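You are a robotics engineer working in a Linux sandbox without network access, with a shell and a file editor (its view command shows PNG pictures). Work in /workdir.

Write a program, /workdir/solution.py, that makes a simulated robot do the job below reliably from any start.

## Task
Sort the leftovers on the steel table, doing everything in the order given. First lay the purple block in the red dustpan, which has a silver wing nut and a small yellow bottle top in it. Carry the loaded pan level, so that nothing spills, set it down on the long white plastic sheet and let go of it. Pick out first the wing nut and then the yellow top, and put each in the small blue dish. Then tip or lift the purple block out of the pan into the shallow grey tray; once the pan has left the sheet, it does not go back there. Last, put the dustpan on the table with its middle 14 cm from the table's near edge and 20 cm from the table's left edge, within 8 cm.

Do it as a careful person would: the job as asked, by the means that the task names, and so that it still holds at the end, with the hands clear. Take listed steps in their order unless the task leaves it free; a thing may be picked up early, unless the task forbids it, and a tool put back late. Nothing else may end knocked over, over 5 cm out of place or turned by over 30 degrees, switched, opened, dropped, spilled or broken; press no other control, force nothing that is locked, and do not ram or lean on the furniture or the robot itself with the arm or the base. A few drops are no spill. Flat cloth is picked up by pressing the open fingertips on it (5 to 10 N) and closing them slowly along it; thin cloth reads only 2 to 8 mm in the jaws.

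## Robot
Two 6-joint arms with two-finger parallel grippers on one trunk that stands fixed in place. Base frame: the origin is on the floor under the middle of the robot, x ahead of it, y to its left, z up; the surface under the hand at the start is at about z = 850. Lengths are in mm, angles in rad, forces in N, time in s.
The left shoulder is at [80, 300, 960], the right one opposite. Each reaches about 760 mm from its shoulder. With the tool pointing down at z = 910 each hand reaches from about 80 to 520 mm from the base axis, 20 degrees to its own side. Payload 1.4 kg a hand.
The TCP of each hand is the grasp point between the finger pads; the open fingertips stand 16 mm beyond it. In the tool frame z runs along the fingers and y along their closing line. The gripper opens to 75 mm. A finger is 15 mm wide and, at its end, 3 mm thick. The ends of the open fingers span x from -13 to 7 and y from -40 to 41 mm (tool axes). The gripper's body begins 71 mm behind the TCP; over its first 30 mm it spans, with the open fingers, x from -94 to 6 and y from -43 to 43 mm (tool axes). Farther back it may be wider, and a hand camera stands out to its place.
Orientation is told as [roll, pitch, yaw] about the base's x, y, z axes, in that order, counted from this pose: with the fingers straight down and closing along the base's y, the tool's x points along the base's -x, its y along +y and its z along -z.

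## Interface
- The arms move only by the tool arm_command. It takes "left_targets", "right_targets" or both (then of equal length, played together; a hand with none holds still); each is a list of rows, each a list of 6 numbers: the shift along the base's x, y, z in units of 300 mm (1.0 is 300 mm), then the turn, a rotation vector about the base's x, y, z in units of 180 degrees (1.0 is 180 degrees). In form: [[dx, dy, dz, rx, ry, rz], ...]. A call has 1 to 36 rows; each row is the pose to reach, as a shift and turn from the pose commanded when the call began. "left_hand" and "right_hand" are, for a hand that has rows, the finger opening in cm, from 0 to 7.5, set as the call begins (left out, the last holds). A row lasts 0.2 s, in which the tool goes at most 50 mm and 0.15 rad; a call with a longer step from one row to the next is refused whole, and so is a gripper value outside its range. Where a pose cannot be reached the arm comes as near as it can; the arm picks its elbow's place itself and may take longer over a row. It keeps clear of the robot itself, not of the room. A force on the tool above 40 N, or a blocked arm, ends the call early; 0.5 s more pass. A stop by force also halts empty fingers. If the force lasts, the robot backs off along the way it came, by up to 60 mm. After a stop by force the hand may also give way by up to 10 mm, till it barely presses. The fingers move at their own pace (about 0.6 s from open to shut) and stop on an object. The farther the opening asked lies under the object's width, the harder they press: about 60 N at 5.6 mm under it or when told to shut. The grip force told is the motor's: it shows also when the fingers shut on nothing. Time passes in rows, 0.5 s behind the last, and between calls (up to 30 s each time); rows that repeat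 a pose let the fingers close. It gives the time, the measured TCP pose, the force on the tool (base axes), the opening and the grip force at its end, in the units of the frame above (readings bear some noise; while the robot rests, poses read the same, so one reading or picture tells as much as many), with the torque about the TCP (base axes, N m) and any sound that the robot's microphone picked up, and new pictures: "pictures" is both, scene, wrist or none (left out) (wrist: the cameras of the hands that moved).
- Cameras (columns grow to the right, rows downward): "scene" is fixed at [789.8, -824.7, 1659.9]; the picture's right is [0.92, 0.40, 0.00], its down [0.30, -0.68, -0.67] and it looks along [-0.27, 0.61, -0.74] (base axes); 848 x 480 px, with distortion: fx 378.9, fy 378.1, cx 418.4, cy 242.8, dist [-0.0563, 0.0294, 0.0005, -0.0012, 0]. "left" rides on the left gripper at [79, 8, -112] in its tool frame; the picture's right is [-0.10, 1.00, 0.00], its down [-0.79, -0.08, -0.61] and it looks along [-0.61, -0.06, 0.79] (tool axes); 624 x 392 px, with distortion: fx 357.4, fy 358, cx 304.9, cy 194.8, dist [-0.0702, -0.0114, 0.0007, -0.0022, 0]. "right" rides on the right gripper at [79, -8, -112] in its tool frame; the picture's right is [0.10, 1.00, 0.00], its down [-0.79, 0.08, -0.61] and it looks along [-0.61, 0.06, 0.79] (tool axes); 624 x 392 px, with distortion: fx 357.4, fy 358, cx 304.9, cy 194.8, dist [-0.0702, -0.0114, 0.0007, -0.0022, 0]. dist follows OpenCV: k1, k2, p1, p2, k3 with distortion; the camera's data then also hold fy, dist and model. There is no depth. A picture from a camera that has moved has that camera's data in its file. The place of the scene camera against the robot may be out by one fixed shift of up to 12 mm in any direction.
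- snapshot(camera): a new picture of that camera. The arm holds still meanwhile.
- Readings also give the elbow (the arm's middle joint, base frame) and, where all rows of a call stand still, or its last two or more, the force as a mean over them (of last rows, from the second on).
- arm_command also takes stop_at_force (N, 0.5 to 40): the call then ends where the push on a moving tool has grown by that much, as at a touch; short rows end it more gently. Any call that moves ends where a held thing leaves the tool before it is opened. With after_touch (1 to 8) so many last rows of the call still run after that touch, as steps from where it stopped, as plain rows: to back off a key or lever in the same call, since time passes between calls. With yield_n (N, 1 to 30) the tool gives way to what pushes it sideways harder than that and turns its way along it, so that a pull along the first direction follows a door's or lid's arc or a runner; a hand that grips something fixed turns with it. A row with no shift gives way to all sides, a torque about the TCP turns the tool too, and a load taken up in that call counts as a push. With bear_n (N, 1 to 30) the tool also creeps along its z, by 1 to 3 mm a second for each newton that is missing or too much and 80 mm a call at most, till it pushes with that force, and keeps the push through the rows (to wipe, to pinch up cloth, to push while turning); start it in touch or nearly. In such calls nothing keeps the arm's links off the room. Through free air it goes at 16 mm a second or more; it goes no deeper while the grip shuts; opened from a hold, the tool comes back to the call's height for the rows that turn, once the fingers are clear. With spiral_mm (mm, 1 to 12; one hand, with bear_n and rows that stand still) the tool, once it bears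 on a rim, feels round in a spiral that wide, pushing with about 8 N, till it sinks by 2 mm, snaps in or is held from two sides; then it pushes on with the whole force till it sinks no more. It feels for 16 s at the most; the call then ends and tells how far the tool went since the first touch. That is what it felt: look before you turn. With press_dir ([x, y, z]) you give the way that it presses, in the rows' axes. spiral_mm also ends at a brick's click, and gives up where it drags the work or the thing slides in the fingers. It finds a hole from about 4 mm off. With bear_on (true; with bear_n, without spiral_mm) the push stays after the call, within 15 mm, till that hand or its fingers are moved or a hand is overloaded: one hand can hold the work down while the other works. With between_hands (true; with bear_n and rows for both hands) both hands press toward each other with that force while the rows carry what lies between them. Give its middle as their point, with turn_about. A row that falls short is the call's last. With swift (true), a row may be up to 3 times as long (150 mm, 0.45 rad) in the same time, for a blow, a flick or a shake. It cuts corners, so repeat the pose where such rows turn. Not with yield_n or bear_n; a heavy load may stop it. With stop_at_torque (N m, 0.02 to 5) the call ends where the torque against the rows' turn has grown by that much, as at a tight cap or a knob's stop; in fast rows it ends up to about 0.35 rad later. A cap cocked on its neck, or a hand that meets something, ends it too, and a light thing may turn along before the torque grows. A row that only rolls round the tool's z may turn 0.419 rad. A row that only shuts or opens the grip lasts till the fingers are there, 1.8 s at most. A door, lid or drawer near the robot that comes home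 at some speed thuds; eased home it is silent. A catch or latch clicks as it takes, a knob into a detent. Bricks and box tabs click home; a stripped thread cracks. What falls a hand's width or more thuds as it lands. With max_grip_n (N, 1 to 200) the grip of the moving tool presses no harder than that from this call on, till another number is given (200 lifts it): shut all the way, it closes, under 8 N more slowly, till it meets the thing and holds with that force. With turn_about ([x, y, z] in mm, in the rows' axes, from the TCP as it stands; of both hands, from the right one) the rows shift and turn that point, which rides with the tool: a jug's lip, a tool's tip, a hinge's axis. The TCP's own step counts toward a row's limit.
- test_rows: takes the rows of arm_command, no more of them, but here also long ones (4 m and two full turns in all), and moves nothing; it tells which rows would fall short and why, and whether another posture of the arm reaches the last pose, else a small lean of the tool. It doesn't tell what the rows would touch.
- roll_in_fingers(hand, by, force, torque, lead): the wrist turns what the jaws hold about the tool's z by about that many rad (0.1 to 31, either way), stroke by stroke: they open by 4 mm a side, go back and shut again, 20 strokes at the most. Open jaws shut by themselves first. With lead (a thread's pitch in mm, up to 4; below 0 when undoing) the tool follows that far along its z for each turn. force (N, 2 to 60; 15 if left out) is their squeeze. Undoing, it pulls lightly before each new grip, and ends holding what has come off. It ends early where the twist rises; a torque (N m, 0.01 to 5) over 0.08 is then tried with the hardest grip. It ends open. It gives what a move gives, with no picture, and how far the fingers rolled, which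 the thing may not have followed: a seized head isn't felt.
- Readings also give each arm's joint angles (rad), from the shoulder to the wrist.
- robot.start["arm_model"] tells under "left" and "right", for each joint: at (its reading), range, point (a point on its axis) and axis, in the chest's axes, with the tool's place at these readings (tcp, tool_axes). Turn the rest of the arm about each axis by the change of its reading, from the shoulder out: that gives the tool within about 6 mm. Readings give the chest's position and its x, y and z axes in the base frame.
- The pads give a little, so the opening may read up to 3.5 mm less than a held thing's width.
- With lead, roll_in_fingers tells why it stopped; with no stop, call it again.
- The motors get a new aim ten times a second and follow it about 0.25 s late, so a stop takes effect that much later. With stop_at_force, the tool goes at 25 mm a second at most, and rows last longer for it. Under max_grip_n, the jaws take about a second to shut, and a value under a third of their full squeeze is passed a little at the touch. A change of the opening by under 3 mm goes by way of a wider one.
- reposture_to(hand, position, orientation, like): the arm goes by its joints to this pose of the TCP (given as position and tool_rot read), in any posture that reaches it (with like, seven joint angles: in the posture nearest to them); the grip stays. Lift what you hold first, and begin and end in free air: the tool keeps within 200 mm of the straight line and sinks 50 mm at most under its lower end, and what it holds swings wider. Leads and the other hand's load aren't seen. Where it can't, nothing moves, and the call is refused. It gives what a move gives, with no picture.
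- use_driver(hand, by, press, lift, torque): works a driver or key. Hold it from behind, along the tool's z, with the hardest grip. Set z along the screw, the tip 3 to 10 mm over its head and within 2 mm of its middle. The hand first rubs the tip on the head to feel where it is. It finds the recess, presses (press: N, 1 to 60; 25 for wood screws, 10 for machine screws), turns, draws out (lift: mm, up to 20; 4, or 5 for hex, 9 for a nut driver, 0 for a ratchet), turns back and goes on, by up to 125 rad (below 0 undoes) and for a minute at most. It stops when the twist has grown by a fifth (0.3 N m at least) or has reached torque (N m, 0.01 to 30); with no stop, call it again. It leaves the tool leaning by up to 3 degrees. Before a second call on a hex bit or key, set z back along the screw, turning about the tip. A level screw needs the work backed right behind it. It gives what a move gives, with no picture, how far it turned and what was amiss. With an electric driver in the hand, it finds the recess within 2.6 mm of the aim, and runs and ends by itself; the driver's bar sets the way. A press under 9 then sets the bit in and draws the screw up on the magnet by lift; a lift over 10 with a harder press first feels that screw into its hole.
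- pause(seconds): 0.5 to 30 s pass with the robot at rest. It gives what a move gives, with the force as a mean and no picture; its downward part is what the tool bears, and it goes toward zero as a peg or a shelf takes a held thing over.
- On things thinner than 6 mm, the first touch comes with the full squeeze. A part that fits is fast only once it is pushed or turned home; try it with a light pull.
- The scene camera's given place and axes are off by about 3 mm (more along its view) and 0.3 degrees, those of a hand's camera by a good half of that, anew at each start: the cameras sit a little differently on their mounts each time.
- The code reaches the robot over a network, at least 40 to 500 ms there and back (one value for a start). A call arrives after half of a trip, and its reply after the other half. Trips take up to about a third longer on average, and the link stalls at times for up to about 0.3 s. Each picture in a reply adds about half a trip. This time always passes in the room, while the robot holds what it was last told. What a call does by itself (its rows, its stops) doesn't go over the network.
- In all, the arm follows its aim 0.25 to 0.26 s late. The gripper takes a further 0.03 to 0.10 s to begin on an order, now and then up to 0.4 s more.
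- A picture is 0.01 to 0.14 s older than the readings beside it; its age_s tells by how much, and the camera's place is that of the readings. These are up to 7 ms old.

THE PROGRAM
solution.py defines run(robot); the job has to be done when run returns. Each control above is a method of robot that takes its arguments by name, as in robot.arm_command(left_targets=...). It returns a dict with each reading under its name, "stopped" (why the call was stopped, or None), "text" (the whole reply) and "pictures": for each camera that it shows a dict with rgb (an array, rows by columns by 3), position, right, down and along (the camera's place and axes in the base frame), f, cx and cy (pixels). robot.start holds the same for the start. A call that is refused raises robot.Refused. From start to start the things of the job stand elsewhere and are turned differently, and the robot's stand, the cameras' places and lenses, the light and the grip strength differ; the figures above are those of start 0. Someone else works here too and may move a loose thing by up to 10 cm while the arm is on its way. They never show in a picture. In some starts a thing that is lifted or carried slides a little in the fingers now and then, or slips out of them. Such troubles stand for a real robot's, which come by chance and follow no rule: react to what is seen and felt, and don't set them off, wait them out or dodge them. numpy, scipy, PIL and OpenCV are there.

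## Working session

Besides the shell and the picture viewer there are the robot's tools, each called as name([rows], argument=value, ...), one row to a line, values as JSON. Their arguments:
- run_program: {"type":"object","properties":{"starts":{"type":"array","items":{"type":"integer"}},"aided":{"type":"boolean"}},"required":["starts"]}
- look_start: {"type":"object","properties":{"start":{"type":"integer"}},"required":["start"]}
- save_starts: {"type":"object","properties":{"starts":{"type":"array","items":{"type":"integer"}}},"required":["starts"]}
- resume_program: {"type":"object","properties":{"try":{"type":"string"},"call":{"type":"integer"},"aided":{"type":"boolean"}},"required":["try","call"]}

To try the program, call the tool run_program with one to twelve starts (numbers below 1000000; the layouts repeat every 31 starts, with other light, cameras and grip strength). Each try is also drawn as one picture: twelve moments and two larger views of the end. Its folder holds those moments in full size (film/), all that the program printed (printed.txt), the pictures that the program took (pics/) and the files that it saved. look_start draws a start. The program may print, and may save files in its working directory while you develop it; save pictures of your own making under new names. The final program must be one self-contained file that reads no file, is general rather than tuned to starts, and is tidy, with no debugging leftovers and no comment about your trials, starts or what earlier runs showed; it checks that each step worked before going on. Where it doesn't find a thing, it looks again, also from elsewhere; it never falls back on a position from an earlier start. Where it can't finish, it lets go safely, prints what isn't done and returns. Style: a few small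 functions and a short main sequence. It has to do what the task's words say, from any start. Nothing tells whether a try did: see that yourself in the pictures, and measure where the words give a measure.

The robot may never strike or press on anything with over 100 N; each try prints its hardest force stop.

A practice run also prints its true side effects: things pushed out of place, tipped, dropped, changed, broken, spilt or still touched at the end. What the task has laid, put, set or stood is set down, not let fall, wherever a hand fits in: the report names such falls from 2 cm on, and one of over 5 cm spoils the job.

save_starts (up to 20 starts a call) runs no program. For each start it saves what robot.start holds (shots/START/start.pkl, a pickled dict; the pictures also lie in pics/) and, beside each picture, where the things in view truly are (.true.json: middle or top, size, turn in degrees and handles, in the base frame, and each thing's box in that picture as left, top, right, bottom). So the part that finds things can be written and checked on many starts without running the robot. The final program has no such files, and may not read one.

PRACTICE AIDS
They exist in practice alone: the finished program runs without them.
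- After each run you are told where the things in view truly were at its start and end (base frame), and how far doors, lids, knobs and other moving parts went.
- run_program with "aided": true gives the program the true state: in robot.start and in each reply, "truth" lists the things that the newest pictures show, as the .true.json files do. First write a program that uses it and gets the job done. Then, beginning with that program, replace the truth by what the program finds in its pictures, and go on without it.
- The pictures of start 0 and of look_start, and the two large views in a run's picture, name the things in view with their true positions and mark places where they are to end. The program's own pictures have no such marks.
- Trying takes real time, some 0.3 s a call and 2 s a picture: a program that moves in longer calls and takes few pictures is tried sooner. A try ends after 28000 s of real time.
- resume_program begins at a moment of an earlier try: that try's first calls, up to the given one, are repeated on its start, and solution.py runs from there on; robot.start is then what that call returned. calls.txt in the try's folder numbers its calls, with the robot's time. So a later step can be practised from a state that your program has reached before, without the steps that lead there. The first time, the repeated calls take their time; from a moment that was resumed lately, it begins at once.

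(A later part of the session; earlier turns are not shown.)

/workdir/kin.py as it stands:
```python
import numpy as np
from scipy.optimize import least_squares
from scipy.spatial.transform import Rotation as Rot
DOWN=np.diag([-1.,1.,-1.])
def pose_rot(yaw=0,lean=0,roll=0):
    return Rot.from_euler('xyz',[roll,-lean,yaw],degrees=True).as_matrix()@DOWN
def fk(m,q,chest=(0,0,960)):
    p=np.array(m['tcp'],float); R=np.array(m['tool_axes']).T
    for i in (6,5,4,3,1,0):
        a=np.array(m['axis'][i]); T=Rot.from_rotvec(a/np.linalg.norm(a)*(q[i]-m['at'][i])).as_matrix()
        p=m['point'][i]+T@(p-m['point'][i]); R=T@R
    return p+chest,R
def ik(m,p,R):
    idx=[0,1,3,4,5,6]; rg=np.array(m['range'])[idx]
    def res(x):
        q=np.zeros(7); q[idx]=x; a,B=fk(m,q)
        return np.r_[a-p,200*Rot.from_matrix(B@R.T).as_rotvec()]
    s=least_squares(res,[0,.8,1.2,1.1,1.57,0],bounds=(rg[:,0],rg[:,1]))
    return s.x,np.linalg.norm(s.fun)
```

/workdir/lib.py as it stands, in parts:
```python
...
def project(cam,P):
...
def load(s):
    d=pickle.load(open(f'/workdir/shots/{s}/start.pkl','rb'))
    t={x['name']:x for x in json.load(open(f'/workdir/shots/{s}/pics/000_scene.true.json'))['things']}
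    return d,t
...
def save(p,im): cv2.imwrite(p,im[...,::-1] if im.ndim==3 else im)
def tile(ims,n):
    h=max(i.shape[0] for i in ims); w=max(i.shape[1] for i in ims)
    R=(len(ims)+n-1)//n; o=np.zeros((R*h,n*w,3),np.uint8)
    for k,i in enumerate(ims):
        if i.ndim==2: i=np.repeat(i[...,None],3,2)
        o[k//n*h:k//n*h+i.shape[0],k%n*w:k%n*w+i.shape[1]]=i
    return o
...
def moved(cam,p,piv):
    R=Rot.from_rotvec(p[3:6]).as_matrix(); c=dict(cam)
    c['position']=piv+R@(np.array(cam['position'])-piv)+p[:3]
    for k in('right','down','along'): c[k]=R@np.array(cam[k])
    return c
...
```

```bash
cd /workdir; cat > calib.py <<'E'
from lib import *
from kin import *
from scipy.ndimage import map_coordinates
from scipy.sparse import lil_matrix
np.set_printoptions(precision=1,suppress=True,linewidth=200)
def gmask(c,p,R,gap):
    m=np.zeros(c['rgb'].shape[:2],np.uint8)
    F=np.array([(7,0,16),(7,3,16),(-13,0,8),(-62,0,-60),(8,0,-70),(8,24,-50),(9,24,-70),(-62,24,-66)],float)
    for s in(1,-1):
        P=(F+[0,gap/2,0])*[1,s,1]
        cv2.fillConvexPoly(m,cv2.convexHull(project(c,p+P@R.T).astype(np.int32)),1)
    P=np.array([(8,y,z) for y in(-50,0,50) for z in(-62,-90)])
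    cv2.fillConvexPoly(m,cv2.convexHull(project(c,p+P@R.T).astype(np.int32)),1)
    return cv2.dilate(m,cv2.getStructuringElement(cv2.MORPH_ELLIPSE,(29,29)))
S0=dict(lipw=121,lipb=-91,lipz=4.5,wx=-125,wz=5,kx=40,h=50,bx=84,s0x=189,s0y=110,s1x=166,s1y=-62,s2x=-191,s2y=-115,s3x=-168,s3y=-4,dl=46,dw=36,dh=18,tl=101,tw=131,th=20,near=-210,left=320)
def ring(P): return [(P[i],P[(i+1)%len(P)]) for i in range(len(P))]
def rim(a,b,h,r): return [((s*a,-b+r,h),(s*a,b-r,h)) for s in(1,-1)]+[((-a+r,s*b,h),(a-r,s*b,h)) for s in(1,-1)]
def shapes(v):
    S=type('S',(),dict(zip(S0,v))); w=122.5; o={}
    o['dustpan']=[((-133.5,-S.lipw,1),(-133.5,S.lipw,1)),((S.lipb,-110,S.lipz),(S.lipb,110,S.lipz)),((S.bx,-w,S.h),(S.bx,w,S.h)),((S.bx,-w,1),(S.bx,w,1))]
    for y in(w,-w): o['dustpan']+=[((S.wx,y,S.wz),(S.kx,y,S.h)),((S.kx,y,S.h),(S.bx,y,S.h)),((S.bx,y,S.h),(S.bx,y,1)),((S.bx,y,1),(S.wx,y,1))]
    o['white acrylic offcut']=ring([(S.s0x,S.s0y,3),(S.s1x,S.s1y,3),(S.s2x,S.s2y,3),(S.s3x,S.s3y,3)])
    o['dish for end caps']=rim(S.dl,S.dw,S.dh,10); o['tray for cut strokes']=rim(S.tl,S.tw,S.th,15)
    Q=[(45,25),(-45,25),(-45,-25),(45,-25)]
    o['purple acrylic block']=ring([q+(0,) for q in Q])+ring([q+(12,) for q in Q])
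    o['table']=[((S.near,-600,0),(S.near,300,0)),((-200,S.left,0),(300,S.left,0))]
    return {k:np.array(x,float) for k,x in o.items()}
def poses(t):
    o={}
    for n,dy,off in(('dustpan',180,(-38,0,-32)),('white acrylic offcut',90,(0,0,-1)),('dish for end caps',0,(0,0,-4)),('tray for cut strokes',0,(0,0,-3)),('purple acrylic block',0,(0,0,-6))):
        if n in t and t[n].get('tilt',0)<1:
            R=Rot.from_euler('z',t[n]['yaw']-dy,degrees=True).as_matrix(); o[n]=(R,np.array(t[n].get('centre',t[n].get('top')))+R@off)
    if 'bare back strip of the steel table' in t: o['table']=(np.eye(3),np.array(t['bare back strip of the steel table']['top'])+[65,650,0])
    return o
def match(v,sh,reach):
    c=moved(v['c'],v['x'],v['piv']); M=[]; H,W=v['m'].shape
    for n,(R,p) in v['o'].items():
        E=sh[n]@R.T+p; eye=c['position']
        for i,(a,b) in enumerate(E):
            nn=np.cross(a-eye,b-eye); nn/=np.linalg.norm(nn); d=(E.reshape(-1,3)-eye)@nn
            if d.min()<-2 and d.max()>2 and not(n=='dustpan' and i==1): continue
            f=np.linspace(.06,.94,max(3,int(np.linalg.norm(b-a)/8)))
            u=project(c,a+f[:,None]*(b-a)); t=project(c,a+(f[:,None]+.01)*(b-a))-u
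            ok=(u>5).all(1)&(u<[W-5,H-5]).all(1)&(np.abs(t).sum(1)<100); f,u,t=f[ok],u[ok],t[ok]
            ok=v['m'][u[:,1].astype(int),u[:,0].astype(int)]==0; f,u,t=f[ok],u[ok],t[ok]
            if len(f)<2: continue
            N=t[:,::-1]*[1,-1]/np.linalg.norm(t,axis=1)[:,None]; s=np.arange(-reach,reach+.1,.25)
            q=(u[:,None]+s[None,:,None]*N[:,None]).astype(np.float32)
            pr=cv2.remap(v['f'],q[...,0],q[...,1],cv2.INTER_CUBIC,borderMode=cv2.BORDER_REPLICATE)
            g=np.linalg.norm(pr[:,4:]-pr[:,:-4],axis=2)*(1-cv2.remap(v['m'],q[...,0],q[...,1],0)[:,2:-2]); k=g.argmax(1); ok=(g.max(1)>3)&(k>0)&(k<g.shape[1]-1)
            M.append((n,i,f[ok],(u+s[2:-2][k][:,None]*N)[ok],N[ok]))
    return M
def resid(v,x,sh):
    if not v['M']: return np.zeros(0)
    P=np.vstack([(sh[n][i,0]+f[:,None]*(sh[n][i,1]-sh[n][i,0]))@v['o'][n][0].T+v['o'][n][1] for n,i,f,u,N in v['M']])
    return ((project(moved(v['c'],x,v['piv']),P)-np.vstack([m[3] for m in v['M']]))*np.vstack([m[4] for m in v['M']])).sum(1)
def fitview(v,sh,reaches):
    for reach in reaches:
        v['M']=match(v,sh,reach)
        s=least_squares(lambda x:np.r_[resid(v,x,sh),x/v['sig']*reach/4],v['x'],x_scale=v['sig'],loss='cauchy',f_scale=reach/4); v['x']=s.x
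    r=resid(v,v['x'],sh); v['n']=len(r); v['e']=np.median(np.abs(r)) if len(r) else 9
    v['sd']=np.sqrt(np.diag(np.linalg.inv(s.jac.T@s.jac+1e-9*np.eye(6))))
def view(l,s,t):
    c=l['pictures'][s]; v=dict(c=c,x=np.zeros(6),o=poses(t),s=s,l=l)
    v['f']=cv2.GaussianBlur(cv2.cvtColor(c['rgb'],cv2.COLOR_RGB2LAB).astype(np.float32)*np.float32([1,2.5,2.5]),(0,0),.8)
    if s=='scene': v.update(piv=c['position'],m=np.zeros(c['rgb'].shape[:2],np.uint8),sig=np.array([10,10,10,.005,.005,.005]))
    else:
        v['R']=R=Rot.from_euler('xyz',l[s+'_tool_rot']).as_matrix()@DOWN; p=np.array(l[s+'_position'])
        v.update(piv=p,m=gmask(c,p,R,l[s+'_finger_gap']),sig=np.array([5,5,5,.05,.05,.05]))
    return v
def draw(v,sh):
    im=v['c']['rgb'].copy(); im[v['m']>0]//=2; c=moved(v['c'],v['x'],v['piv'])
    for n,(R,p) in v['o'].items():
        for a,b in sh[n]@R.T+p:
            for u in project(c,np.linspace(a,b,30)): 
                if 0<u[0]<2000 and 0<u[1]<2000: cv2.circle(im,tuple(np.round(u).astype(int)),0,(0,255,0),-1)
    return im
if __name__=='__main__':
    V=[]
    for s in(2,3,4,6,7,9,10,13,15,19,20,24,26,30): d,t=load(s); V.append(view(d,'scene',t))
    for r in('004_start4','005_start24'):
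        for l in pickle.load(open(f'runs/{r}/log.pkl','rb')):
            s=list(l['pictures'])[0]
            if s!='scene': V.append(view(l,s,{x['name']:x for x in l['truth']})); V[-1]['run']=r
    z=np.array(list(S0.values()),float); z0=z.copy()
    for v in V: fitview(v,shapes(z),(10,7,4) if v['s']=='scene' else (30,24,16,10,6))
    for it,reach in enumerate((6,5,4,3,3)):
        U=[v for v in V if v['n']>60 and v['e']<reach/3.5]
        for v in U: v['M']=match(v,shapes(z),reach)
        for k in range(3):   # Schur-reduced Gauss-Newton
            A=np.eye(len(z))/25; b=(z0-z)/25; shs=[shapes(z+.1*e) for e in np.eye(len(z))]; sh=shapes(z); keep=[]
            for v in U:
                r=resid(v,v['x'],sh); w=1/(1+(r/.7)**2)
                Jz=np.array([(resid(v,v['x'],s_)-r)/.1 for s_ in shs]).T; Jx=np.array([(resid(v,v['x']+e*v['sig']*.01,sh)-r)/.01 for e in np.eye(6)]).T
                Hx=np.linalg.inv(Jx.T*w@Jx+np.eye(6)); C=Jz.T*w@Jx; gx=-Jx.T*w@r-v['x']/v['sig']
                A+=Jz.T*w@Jz-C@Hx@C.T; b+=-Jz.T*w@r-C@Hx@gx; keep.append((Hx,C,gx))
            dz=np.linalg.solve(A,b); z+=dz
            for v,(Hx,C,gx) in zip(U,keep): v['x']=v['x']+v['sig']*(Hx@(gx-C.T@dz))
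        for v in V: fitview(v,shapes(z),(reach*2,reach))
    print({k:round(float(a),1) for k,a in zip(S0,z)}); np.save('shape.npy',z)
    for v in V:
        if v['s']!='scene' and v['n']>50 and v['e']<.7 and v['sd'][:3].max()<1.5:
            e=Rot.from_matrix(v['R']@DOWN).as_euler('xyz',degrees=True)
            print(v['run'][-2:],v['s'][0],v['piv'].round().astype(int),e[:0:-1].round().astype(int),'base',v['x'][:3],np.degrees(v['x'][3:]),'tool',v['R'].T@v['x'][:3],np.degrees(v['R'].T@v['x'][3:]),v['n'],round(v['e'],1))
    save('/tmp/m.png',tile([draw(V[i],shapes(z)) for i in(14,16,18,20,25,28)],2))
E
time python3 calib.py
```

```text
{'lipw': 121.1, 'lipb': -87.8, 'lipz': 5.2, 'wx': -123.7, 'wz': 2.0, 'kx': 33.0, 'h': 48.0, 'bx': 82.5, 's0x': 187.1, 's0y': 110.7, 's1x': 164.1, 's1y': -59.4, 's2x': -187.9, 's2y': -112.2, 's3x': -164.8, 's3y': -1.2, 'dl': 44.5, 'dw': 34.5, 'dh': 16.5, 'tl': 99.4, 'tw': 129.4, 'th': 21.6, 'near': -208.8, 'left': 318.9}
t4 l [ 380  300 1000] [0 0] base [0.7 2.  2.9] [-1.2  1.2 -0.1] tool [-0.7  2.  -2.9] [1.2 1.2 0.1] 194 0.2
t4 l [ 379  255 1003] [0 2] base [1.1 2.4 3.7] [-0.8  1.4  0. ] tool [-1.   2.4 -3.7] [0.8 1.4 0. ] 207 0.1
t4 l [430 149 960] [0 0] base [2.  6.4 2.3] [-0.4  2.2 -0.2] tool [-2.   6.4 -2.3] [0.4 2.2 0.2] 129 0.1
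t4 l [459 299 930] [0 0] base [0.8 1.7 3.3] [-1.1  1.5 -0.2] tool [-0.8  1.7 -3.3] [1.1 1.5 0.2] 114 0.1
t4 l [500 329 929] [-90   0] base [0.6 0.1 2.5] [-1.3  1.7 -0.1] tool [ 0.1  0.6 -2.5] [ 1.7 -1.3  0.1] 93 0.3
t4 l [508 330 933] [-6 -4] base [-0.6  3.6  4.4] [-2.6  1.1 -0.5] tool [ 0.7  3.6 -4.4] [2.7 0.9 0.3] 98 0.2
t4 l [519 197 966] [-60 -16] base [0.5 3.  1.2] [-0.4  2.3 -0.3] tool [ 2.   2.  -1.7] [ 2.2  0.8 -0.2] 181 0.3
t4 l [600 270 955] [  0 -34] base [  3.5   6.1 -11.6] [-2.8 -1.3 -5.2] tool [ 3.7  6.1 11.5] [ 5.3 -1.3  2.7] 61 0.3
t4 l [540  30 962] [  0 -40] base [-0.5  6.2 -5.1] [ 1.1  2.2 -1.2] tool [3.7 6.2 3.6] [-0.1  2.2  1.6] 96 0.1
t4 l [437  47 965] [-16  -9] base [ 1.8  7.7 -1.2] [ 0.6  1.9 -0.3] tool [0.5 7.9 1.3] [-0.   2.   0.4] 132 0.2
t4 l [560 274 941] [  0 -25] base [-1.4  1.7 -0.5] [-0.5  2.2 -0.5] tool [ 1.5  1.7 -0.2] [0.7 2.2 0.3] 94 0.2
t4 r [ 379 -301 1002] [0 0] base [-0.7 -0.3 -1.3] [-0.5 -0.6 -1.6] tool [ 0.7 -0.3  1.3] [ 0.5 -0.5  1.6] 190 0.3
t4 r [ 378 -249 1003] [0 2] base [ 1.3 -3.8 -0. ] [-0.5 -0.1 -1.8] tool [-1.3 -3.8 -0. ] [ 0.4 -0.1  1.8] 182 0.1
t4 r [ 403 -248  918] [0 1] base [ 0.8 -2.5 -0.4] [-0.5 -0.  -1.5] tool [-0.8 -2.5  0.4] [ 0.5 -0.   1.5] 116 0.4
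t4 r [ 440 -381  960] [0 0] base [ 1.4 -2.8  0.8] [-0.1  0.5 -1.3] tool [-1.4 -2.8 -0.8] [0.1 0.5 1.3] 87 0.2
t4 r [ 558 -381  912] [  0 -24] base [ 0.9 -4.7 -0.8] [ 0.4  0.7 -1.4] tool [-0.6 -4.7  1.1] [0.2 0.7 1.5] 63 0.2
t4 r [ 539 -148  921] [ 20 -25] base [ 1.8 -2.4 -0.7] [ 0.3  1.1 -1.2] tool [-0.5 -2.9  1. ] [-0.1  0.9  1.4] 124 0.2
t4 r [541 -39 922] [ 30 -30] base [ 1.4 -3.7 -1.1] [-0.1  1.1 -1.6] tool [ 1.1 -4.   0.6] [0.4 1.  1.6] 131 0.3
t4 r [449 -51 960] [ 70 -10] base [ 2.6 -2.4  0. ] [-1.   0.6 -1.8] tool [ 1.3 -3.3 -0.2] [0.1 1.1 1.8] 112 0.2
24 r [ 281 -450  997] [0 1] base [5.5 0.1 0.9] [ 0.8 -0.2 -5.6] tool [-5.5  0.1 -1. ] [-0.8 -0.2  5.6] 134 0.0
24 r [ 282 -450  998] [0 1] base [ 5.5  2.2 -0.7] [ 0.7 -0.5 -5.7] tool [-5.5  2.2  0.6] [-0.7 -0.6  5.7] 131 0.2
24 l [278 449 996] [0 1] base [0.1 4.8 0.7] [-0.6 -0.2 -4.8] tool [-0.1  4.8 -0.7] [ 0.6 -0.2  4.8] 126 0.3
24 r [ 282 -450  998] [0 1] base [ 5.2  2.2 -0.3] [ 0.6 -0.5 -5.7] tool [-5.2  2.2  0.2] [-0.7 -0.5  5.7] 126 0.2
24 l [472 355 925] [ 27 -20] base [-4.4  1.3 -0.2] [ 1.1  0.5 -4.2] tool [ 3.2  3.2 -1. ] [ 0.3 -0.   4.4] 114 0.2
24 l [472 355 889] [ 27 -20] base [ 7.7  8.2 -4.1] [-2.7  3.9  0.1] tool [-8.5  3.8  7.5] [ 0.6  4.7 -0.3] 62 0.2
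24 l [530 155 950] [  0 -20] base [-15.7   3.2  -5.4] [ 1.1 -1.3 -3.2] tool [16.6  3.2 -0.3] [ 0.  -1.3  3.3] 69 0.4
24 l [530 154 873] [  0 -20] base [-2.6  3.1 -0.8] [ 1.7  0.2 -4.5] tool [ 2.7  3.1 -0.2] [0.  0.2 4.8] 69 0.4
24 l [530 154 955] [  0 -21] base [-1.9  2.6 -0.5] [ 1.8 -0.2 -4.5] tool [ 2.   2.6 -0.2] [-0.1 -0.2  4.9] 113 0.2
24 l [574 270 949] [  0 -35] base [-1.5  3.1 -5.6] [ 1.3  0.7 -3.4] tool [4.4 3.1 3.7] [0.9 0.7 3.5] 77 0.4
24 l [574 271 876] [  0 -35] base [-0.7  1.9 -1.7] [ 2.5 -0.3 -3.8] tool [1.6 1.9 1. ] [ 0.1 -0.3  4.5] 67 0.3
24 l [546  36 964] [  0 -35] base [  0.4   3.3 -10.4] [ 2.9 -4.5 -4. ] tool [5.7 3.3 8.7] [-0.1 -4.5  4.9] 72 0.3
24 r [ 525 -152  946] [ 65 -15] base [-0.2 -4.7  2.2] [ 1.1  1.9 -5.9] tool [ 3.7 -1.8 -3.2] [-0.6 -0.2  6.2] 201 0.3
24 r [ 526 -151  904] [ 65 -15] base [-0.2 -4.7  1.4] [ 1.   1.8 -5.8] tool [ 3.9 -1.8 -2.4] [-0.5 -0.1  6.1] 167 0.3
24 r [ 528 -150  882] [ 65 -15] base [-0.3 -3.9  1.5] [ 1.   1.8 -5.7] tool [ 3.1 -1.4 -2.4] [-0.5 -0.1  6. ] 149 0.3
24 r [ 527 -150  879] [ 65 -15] base [-3.8 -3.7  2.2] [ 3.3 -1.2 -6.9] tool [ 4.2  1.8 -3.4] [ 1.5 -3.5  6.8] 116 0.5
24 r [ 524 -152  947] [ 65 -15] base [-0.8 -3.   1.8] [ 1.   2.  -5.6] tool [ 2.5 -0.5 -2.5] [-0.7 -0.1  6. ] 205 0.3
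24 r [ 386 -411  944] [ 65 -15] base [-0.9  0.1  2.7] [ 1.4  1.3 -5.5] tool [-0.4  0.9 -2.7] [-0.2 -0.8  5.8] 148 0.3
24 r [ 385 -411  898] [ 65 -15] base [0.  0.3 2.7] [ 1.8  1.2 -5.5] tool [-1.   0.1 -2.5] [-0.3 -1.1  5.7] 100 0.3
24 r [ 386 -413  879] [ 65 -15] base [-0.1  0.3  2.4] [ 1.5  1.  -5.5] tool [-0.8  0.2 -2.2] [-0.1 -1.   5.8] 80 0.3
24 r [ 385 -412  878] [ 65 -15] base [-0.1  0.1  2.7] [ 1.4  1.1 -5.7] tool [-0.8  0.2 -2.5] [-0.1 -0.8  5.9] 74 0.3
24 r [ 386 -413  944] [ 65 -15] base [-1.1 -0.1  2.8] [ 1.5  1.2 -5.6] tool [-0.2  1.  -2.9] [-0.3 -0.9  5.8] 135 0.4
24 r [532 -32 935] [ 20 -24] base [ 3.2 -5.   1.1] [ 2.   1.5 -5.1] tool [-1.6 -5.8 -0.4] [-0.2  0.8  5.6] 79 0.2
24 r [532 -31 903] [ 20 -25] base [ 2.6 -5.1  1.1] [ 1.9  1.3 -5.1] tool [-1.1 -5.7 -0.7] [0.1 0.6 5.5] 71 0.2
24 r [532 -31 877] [ 20 -25] base [ 3.1 -5.4  1.3] [ 2.   1.2 -5.3] tool [-1.5 -6.1 -0.7] [0.2 0.5 5.8] 62 0.2
24 r [532 -30 877] [ 20 -25] base [ 2.9 -4.8  1.4] [ 2.   1.2 -5.2] tool [-1.6 -5.5 -0.8] [0.2 0.4 5.7] 66 0.2
24 r [531 -32 945] [ 20 -25] base [ 2.9 -4.2  1.7] [ 2.2  1.5 -5.2] tool [-1.9 -4.9 -1. ] [-0.2  0.7  5.8] 76 0.2
24 r [ 409 -417  942] [ 20 -25] base [-0.4 -0.4  3.9] [ 2.7  0.7 -5.2] tool [-1.2 -0.2 -3.7] [-0.4 -0.2  5.9] 226 0.4
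24 r [ 409 -417  898] [ 20 -25] base [-0.1 -0.5  3.7] [ 2.8  0.9 -5.2] tool [-1.3 -0.5 -3.5] [-0.4 -0.1  6. ] 182 0.4
24 r [ 410 -418  879] [ 20 -25] base [ 0.  -0.9  3.8] [ 2.8  1.  -5.2] tool [-1.4 -0.9 -3.6] [-0.5 -0.   6. ] 153 0.3
24 r [ 410 -418  878] [ 20 -25] base [ 0.  -0.4  3.8] [ 2.8  0.9 -5.2] tool [-1.5 -0.4 -3.5] [-0.4 -0.1  6. ] 152 0.3
24 r [ 409 -417  942] [ 20 -25] base [-0.6 -0.8  3.6] [ 2.8  0.7 -5.2] tool [-0.7 -0.5 -3.6] [-0.4 -0.3  6. ] 222 0.4
24 r [499 -85 894] [ -4 -24] base [ 1.7 -3.3  3.6] [ 2.2  4.8 -6.4] tool [-3.2 -3.2 -2.5] [1.  4.9 6.6] 60 0.5
24 r [499 -84 949] [ -4 -24] base [-11.1  -2.3  -2.6] [ 1.6 -2.3 -5.9] tool [11.  -3.1 -2.1] [ 0.8 -2.2  6.2] 94 0.4
24 r [ 570 -380  951] [ -4 -25] base [ 2.5 -4.7  3.2] [ 2.8  0.6 -5.1] tool [-3.9 -4.5 -1.7] [-0.3  0.7  5.7] 52 0.2
24 r [ 572 -379  873] [ -4 -26] base [ 0.8 -3.2  2.7] [ 2.7 -0.1 -5.4] tool [-2.  -3.1 -2. ] [-0.1  0.   6. ] 53 0.2
24 r [ 570 -380  952] [ -4 -25] base [ 1.4 -1.8  2.8] [ 2.5  0.1 -5.2] tool [-2.5 -1.7 -1.9] [-0.   0.3  5.7] 83 0.3
real	0m22.073s
user	0m21.860s
sys	0m0.420s
```

View /tmp/m.png

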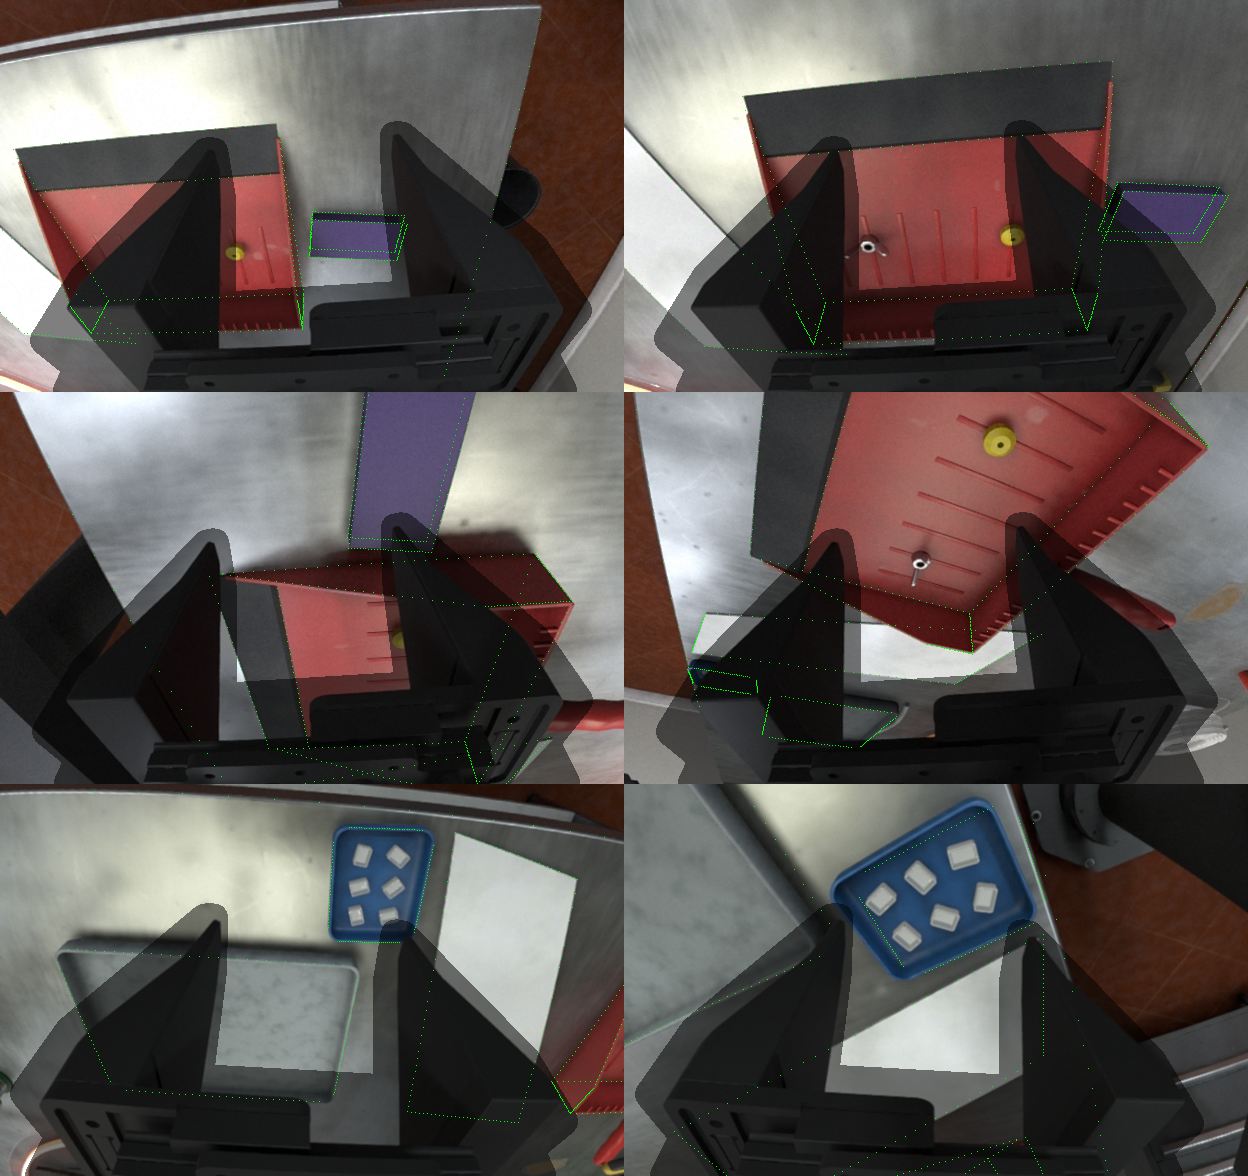

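save_starts(starts=[40,41,42,43,44,45,46,47,48,49,50,51,52,53,54,55,56,57,58,59])

```text
shots/40: start.pkl, pics/000_scene.true.json, pics/000_right.true.json, pics/000_left.true.json
shots/41: start.pkl, pics/000_scene.true.json, pics/000_right.true.json, pics/000_left.true.json
shots/42: start.pkl, pics/000_scene.true.json, pics/000_right.true.json, pics/000_left.true.json
shots/43: start.pkl, pics/000_scene.true.json, pics/000_right.true.json, pics/000_left.true.json
shots/44: start.pkl, pics/000_scene.true.json, pics/000_right.true.json, pics/000_left.true.json
shots/45: start.pkl, pics/000_scene.true.json, pics/000_right.true.json, pics/000_left.true.json
shots/46: start.pkl, pics/000_scene.true.json, pics/000_right.true.json, pics/000_left.true.json
shots/47: start.pkl, pics/000_scene.true.json, pics/000_right.true.json, pics/000_left.true.json
shots/48: start.pkl, pics/000_scene.true.json, pics/000_right.true.json, pics/000_left.true.json
shots/49: start.pkl, pics/000_scene.true.json, pics/000_right.true.json, pics/000_left.true.json
shots/50: start.pkl, pics/000_scene.true.json, pics/000_right.true.json, pics/000_left.true.json
shots/51: start.pkl, pics/000_scene.true.json, pics/000_right.true.json, pics/000_left.true.json
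shots/52: start.pkl, pics/000_scene.true.json, pics/000_right.true.json, pics/000_left.true.json
shots/53: start.pkl, pics/000_scene.true.json, pics/000_right.true.json, pics/000_left.true.json
shots/54: start.pkl, pics/000_scene.true.json, pics/000_right.true.json, pics/000_left.true.json
shots/55: start.pkl, pics/000_scene.true.json, pics/000_right.true.json, pics/000_left.true.json
shots/56: start.pkl, pics/000_scene.true.json, pics/000_right.true.json, pics/000_left.true.json
shots/57: start.pkl, pics/000_scene.true.json, pics/000_right.true.json, pics/000_left.true.json
shots/58: start.pkl, pics/000_scene.true.json, pics/000_right.true.json, pics/000_left.true.json
shots/59: start.pkl, pics/000_scene.true.json, pics/000_right.true.json, pics/000_left.true.json
```

save_starts(starts=[60,61,62,63,64,65,66,67,68,69,70,71,72,73,74,75,76,77,78,79])

```text
shots/60: start.pkl, pics/000_scene.true.json, pics/000_right.true.json, pics/000_left.true.json
shots/61: start.pkl, pics/000_scene.true.json, pics/000_right.true.json, pics/000_left.true.json
shots/62: start.pkl, pics/000_scene.true.json, pics/000_right.true.json, pics/000_left.true.json
shots/63: start.pkl, pics/000_scene.true.json, pics/000_right.true.json, pics/000_left.true.json
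shots/64: start.pkl, pics/000_scene.true.json, pics/000_right.true.json, pics/000_left.true.json
shots/65: start.pkl, pics/000_scene.true.json, pics/000_right.true.json, pics/000_left.true.json
shots/66: start.pkl, pics/000_scene.true.json, pics/000_right.true.json, pics/000_left.true.json
shots/67: start.pkl, pics/000_scene.true.json, pics/000_right.true.json, pics/000_left.true.json
shots/68: start.pkl, pics/000_scene.true.json, pics/000_right.true.json, pics/000_left.true.json
shots/69: start.pkl, pics/000_scene.true.json, pics/000_right.true.json, pics/000_left.true.json
shots/70: start.pkl, pics/000_scene.true.json, pics/000_right.true.json, pics/000_left.true.json
shots/71: start.pkl, pics/000_scene.true.json, pics/000_right.true.json, pics/000_left.true.json
shots/72: start.pkl, pics/000_scene.true.json, pics/000_right.true.json, pics/000_left.true.json
shots/73: start.pkl, pics/000_scene.true.json, pics/000_right.true.json, pics/000_left.true.json
shots/74: start.pkl, pics/000_scene.true.json, pics/000_right.true.json, pics/000_left.true.json
shots/75: start.pkl, pics/000_scene.true.json, pics/000_right.true.json, pics/000_left.true.json
shots/76: start.pkl, pics/000_scene.true.json, pics/000_right.true.json, pics/000_left.true.json
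shots/77: start.pkl, pics/000_scene.true.json, pics/000_right.true.json, pics/000_left.true.json
shots/78: start.pkl, pics/000_scene.true.json, pics/000_right.true.json, pics/000_left.true.json
shots/79: start.pkl, pics/000_scene.true.json, pics/000_right.true.json, pics/000_left.true.json
```

save_starts(starts=[80,81,82,83,84,85,86,87,88,89,90,91,92,93,94,95,96,97,98,99])

```text
shots/80: start.pkl, pics/000_scene.true.json, pics/000_right.true.json, pics/000_left.true.json
shots/81: start.pkl, pics/000_scene.true.json, pics/000_right.true.json, pics/000_left.true.json
shots/82: start.pkl, pics/000_scene.true.json, pics/000_right.true.json, pics/000_left.true.json
shots/83: start.pkl, pics/000_scene.true.json, pics/000_right.true.json, pics/000_left.true.json
shots/84: start.pkl, pics/000_scene.true.json, pics/000_right.true.json, pics/000_left.true.json
shots/85: start.pkl, pics/000_scene.true.json, pics/000_right.true.json, pics/000_left.true.json
shots/86: start.pkl, pics/000_scene.true.json, pics/000_right.true.json, pics/000_left.true.json
shots/87: start.pkl, pics/000_scene.true.json, pics/000_right.true.json, pics/000_left.true.json
shots/88: start.pkl, pics/000_scene.true.json, pics/000_right.true.json, pics/000_left.true.json
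shots/89: start.pkl, pics/000_scene.true.json, pics/000_right.true.json, pics/000_left.true.json
shots/90: start.pkl, pics/000_scene.true.json, pics/000_right.true.json, pics/000_left.true.json
shots/91: start.pkl, pics/000_scene.true.json, pics/000_right.true.json, pics/000_left.true.json
shots/92: start.pkl, pics/000_scene.true.json, pics/000_right.true.json, pics/000_left.true.json
shots/93: start.pkl, pics/000_scene.true.json, pics/000_right.true.json, pics/000_left.true.json
shots/94: start.pkl, pics/000_scene.true.json, pics/000_right.true.json, pics/000_left.true.json
shots/95: start.pkl, pics/000_scene.true.json, pics/000_right.true.json, pics/000_left.true.json
shots/96: start.pkl, pics/000_scene.true.json, pics/000_right.true.json, pics/000_left.true.json
shots/97: start.pkl, pics/000_scene.true.json, pics/000_right.true.json, pics/000_left.true.json
shots/98: start.pkl, pics/000_scene.true.json, pics/000_right.true.json, pics/000_left.true.json
shots/99: start.pkl, pics/000_scene.true.json, pics/000_right.true.json, pics/000_left.true.json
```

```bash
cd /workdir; cat > /tmp/c.py <<'E'
import sys; sys.path.insert(0,'/workdir')
from calib import *
z=np.load('shape.npy'); sh=shapes(z); rng=np.random.default_rng(0)
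C={}; X={}
for s in range(100):
    d,t=load(s)
    for cam in('scene','left','right'):
        v=view(d,cam,t); fitview(v,sh,(10,7,4,3) if cam=='scene' else (30,24,16,10,6,3)); X[s,cam]=v['x']
        c=moved(v['c'],v['x'],v['piv']); im=cv2.GaussianBlur(c['rgb'].astype(np.float32),(0,0),.7)
        def samp(P):
            u=project(c,P); H,W=im.shape[:2]; u=u[(u>1).all(1)&(u<[W-2,H-2]).all(1)].round().astype(int)
            u=u[v['m'][u[:,1],u[:,0]]==0]; return im[u[:,1],u[:,0]]
        T=v['o']['table'][1]; w=samp(T+rng.uniform([-200,-700,0],[300,300,0],(2000,3)))
        if len(w)<20: continue
        w=np.median(w/w.mean(1,keepdims=True),0); C.setdefault((cam=='scene','cast'),[]).append(w[None]*100)
        def add(k,n,lo,hi):
            if n in v['o']: R,p=v['o'][n]; C.setdefault((cam=='scene',k),[]).append(samp(p+rng.uniform(lo,hi,(40,3))@R.T)/w)
        add('pan','dustpan',[-80,-70,4],[-30,70,4]); add('lip','dustpan',[-125,-90,3],[-100,90,3]); add('block','purple acrylic block',[-35,-15,12],[35,15,12]); add('top','dustpan',[3,57,15],[5,63,15])
        add('dish','dish for end caps',[-30,27,6],[30,30,6]); add('floor','table',[-260,-600,0],[-250,300,0]); add('table','table',[100,-700,0],[200,300,0]); add('tray','tray for cut strokes',[-60,-90,4],[60,90,4]); add('sheet','white acrylic offcut',[-50,-50,3],[100,30,3])
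for k in sorted(C):
    a=np.vstack(C[k]).astype(np.float32); 
    if len(a)==0: continue
    h=cv2.cvtColor(a[None],cv2.COLOR_RGB2HSV)[0]
    if k[1] in('pan','floor'): h[:,0]=(h[:,0]+180)%360-180
    q=[1,5,15,50,85,95,99]
    print(k,len(a),'H',np.percentile(h[:,0],q).round(),'S',np.percentile(h[:,1]*100,q).round(),'V',np.percentile(h[:,2],[5,50,95]).round())
pickle.dump(X,open('camerr.pkl','wb'))
P=np.array([load(s)[0]['pictures']['scene']['position'] for s in range(100)]); print([(s,P[s].round().tolist()) for s in np.argsort(P[:,0])[:10]])
E
python3 /tmp/c.py
```

```text
Traceback (most recent call last):
  File "/tmp/c.py", line 13, in <module>
    T=v['o']['table'][1]; w=samp(T+rng.uniform([-200,-700,0],[300,300,0],(2000,3)))
      ~~~~~~^^^^^^^^^
KeyError: 'table'
```

```bash
cd /workdir; sed -i "s/v=view(d,cam,t); fitview/t.setdefault('bare back strip of the steel table',{'top':np.array(t['dustpan']['centre'])-[103,650,32]}); v=view(d,cam,t); fitview/" /tmp/c.py; python3 /tmp/c.py
```

```text
(False, 'block') 701 H [  0.   3. 105. 229. 259. 358. 360.] S [ 1.  2. 12. 25. 53. 58. 65.] V [ 60. 137. 221.]
(False, 'cast') 199 H [  4.   8.  23.  40. 191. 340. 351.] S [ 1.  2.  4.  9. 17. 30. 49.] V [101. 104. 123.]
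(False, 'dish') 2770 H [212. 212. 213. 215. 217. 218. 219.] S [32. 38. 43. 54. 64. 68. 77.] V [ 47.  80. 120.]
(False, 'floor') 766 H [-178. -164. -149.   30.  124.  171.  179.] S [ 0.  0.  1.  2. 26. 66. 76.] V [ 51. 114. 169.]
(False, 'lip') 278 H [ 70. 131. 141. 202. 228. 253. 296.] S [ 1.  1.  2.  3.  7. 21. 27.] V [ 52.  69. 113.]
(False, 'pan') 219 H [-102.   -9.   -1.    1.   15.   22.  177.] S [ 0.  2. 27. 40. 44. 46. 48.] V [119. 171. 250.]
(False, 'sheet') 567 H [  2.  11.  29. 237. 325. 352. 359.] S [ 0.  0.  0.  1.  2.  2. 33.] V [173. 203. 246.]
(False, 'table') 102 H [  0.   1.   2.  30. 206. 305. 354.] S [ 0.  1.  2.  8. 60. 74. 76.] V [ 72.  93. 207.]
(False, 'top') 10 H [19. 22. 26. 26. 36. 40. 42.] S [50. 50. 50. 52. 52. 53. 54.] V [201. 208. 217.]
(False, 'tray') 113 H [161. 165. 188. 202. 207. 209. 213.] S [4. 4. 4. 5. 6. 7. 8.] V [122. 147. 236.]
(True, 'block') 4000 H [234. 255. 257. 258. 260. 261. 264.] S [ 4. 28. 30. 32. 38. 42. 43.] V [ 73.  99. 122.]
(True, 'cast') 100 H [ 20.  26.  32.  43. 146. 207. 305.] S [ 1.  2.  3.  7. 12. 15. 21.] V [101. 103. 108.]
(True, 'dish') 4000 H [ 21. 212. 213. 215. 217. 223. 302.] S [ 2.  6. 34. 52. 58. 61. 64.] V [ 36.  69. 112.]
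(True, 'floor') 4000 H [-155. -136.  -15.   16.   19.   32.   70.] S [ 1.  2.  5. 64. 73. 76. 81.] V [17. 68. 92.]
(True, 'lip') 4000 H [  4.  13.  35. 212. 290. 342. 357.] S [0. 1. 1. 2. 4. 6. 8.] V [44. 54. 68.]
(True, 'pan') 4000 H [-3. -1. -0.  1.  2.  3.  3.] S [33. 36. 42. 50. 57. 59. 61.] V [131. 156. 189.]
(True, 'sheet') 4000 H [ 12.  27.  37. 181. 232. 283. 349.] S [ 0.  0.  1.  2.  4.  6. 12.] V [178. 206. 248.]
(True, 'table') 3938 H [  1.   5.  24. 152. 233. 326. 357.] S [ 0.  0.  1.  2.  5. 13. 64.] V [ 76. 156. 244.]
(True, 'top') 4000 H [30. 35. 40. 49. 50. 50. 51.] S [54. 56. 59. 63. 66. 68. 71.] V [146. 173. 206.]
(True, 'tray') 4000 H [117. 148. 171. 198. 205. 209. 217.] S [ 1.  2.  3.  5.  7.  9. 10.] V [120. 143. 169.]
[(np.int64(40), [-62.0, 548.0, 1727.0]), (np.int64(80), [8.0, -612.0, 1682.0]), (np.int64(94), [77.0, -479.0, 1790.0]), (np.int64(63), [81.0, -513.0, 1774.0]), (np.int64(67), [89.0, -608.0, 1662.0]), (np.int64(1), [114.0, -670.0, 1673.0]), (np.int64(49), [279.0, -896.0, 2069.0]), (np.int64(5), [323.0, -1046.0, 1821.0]), (np.int64(61), [386.0, 827.0, 1662.0]), (np.int64(97), [466.0, 663.0, 1822.0])]
```

```bash
cd /workdir; python3 -c "
from lib import *
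save('/tmp/m.png',tile([load(s)[0]['pictures']['scene']['rgb'] for s in (40,80,94,63)],2))"
```

```text
(no output)
```

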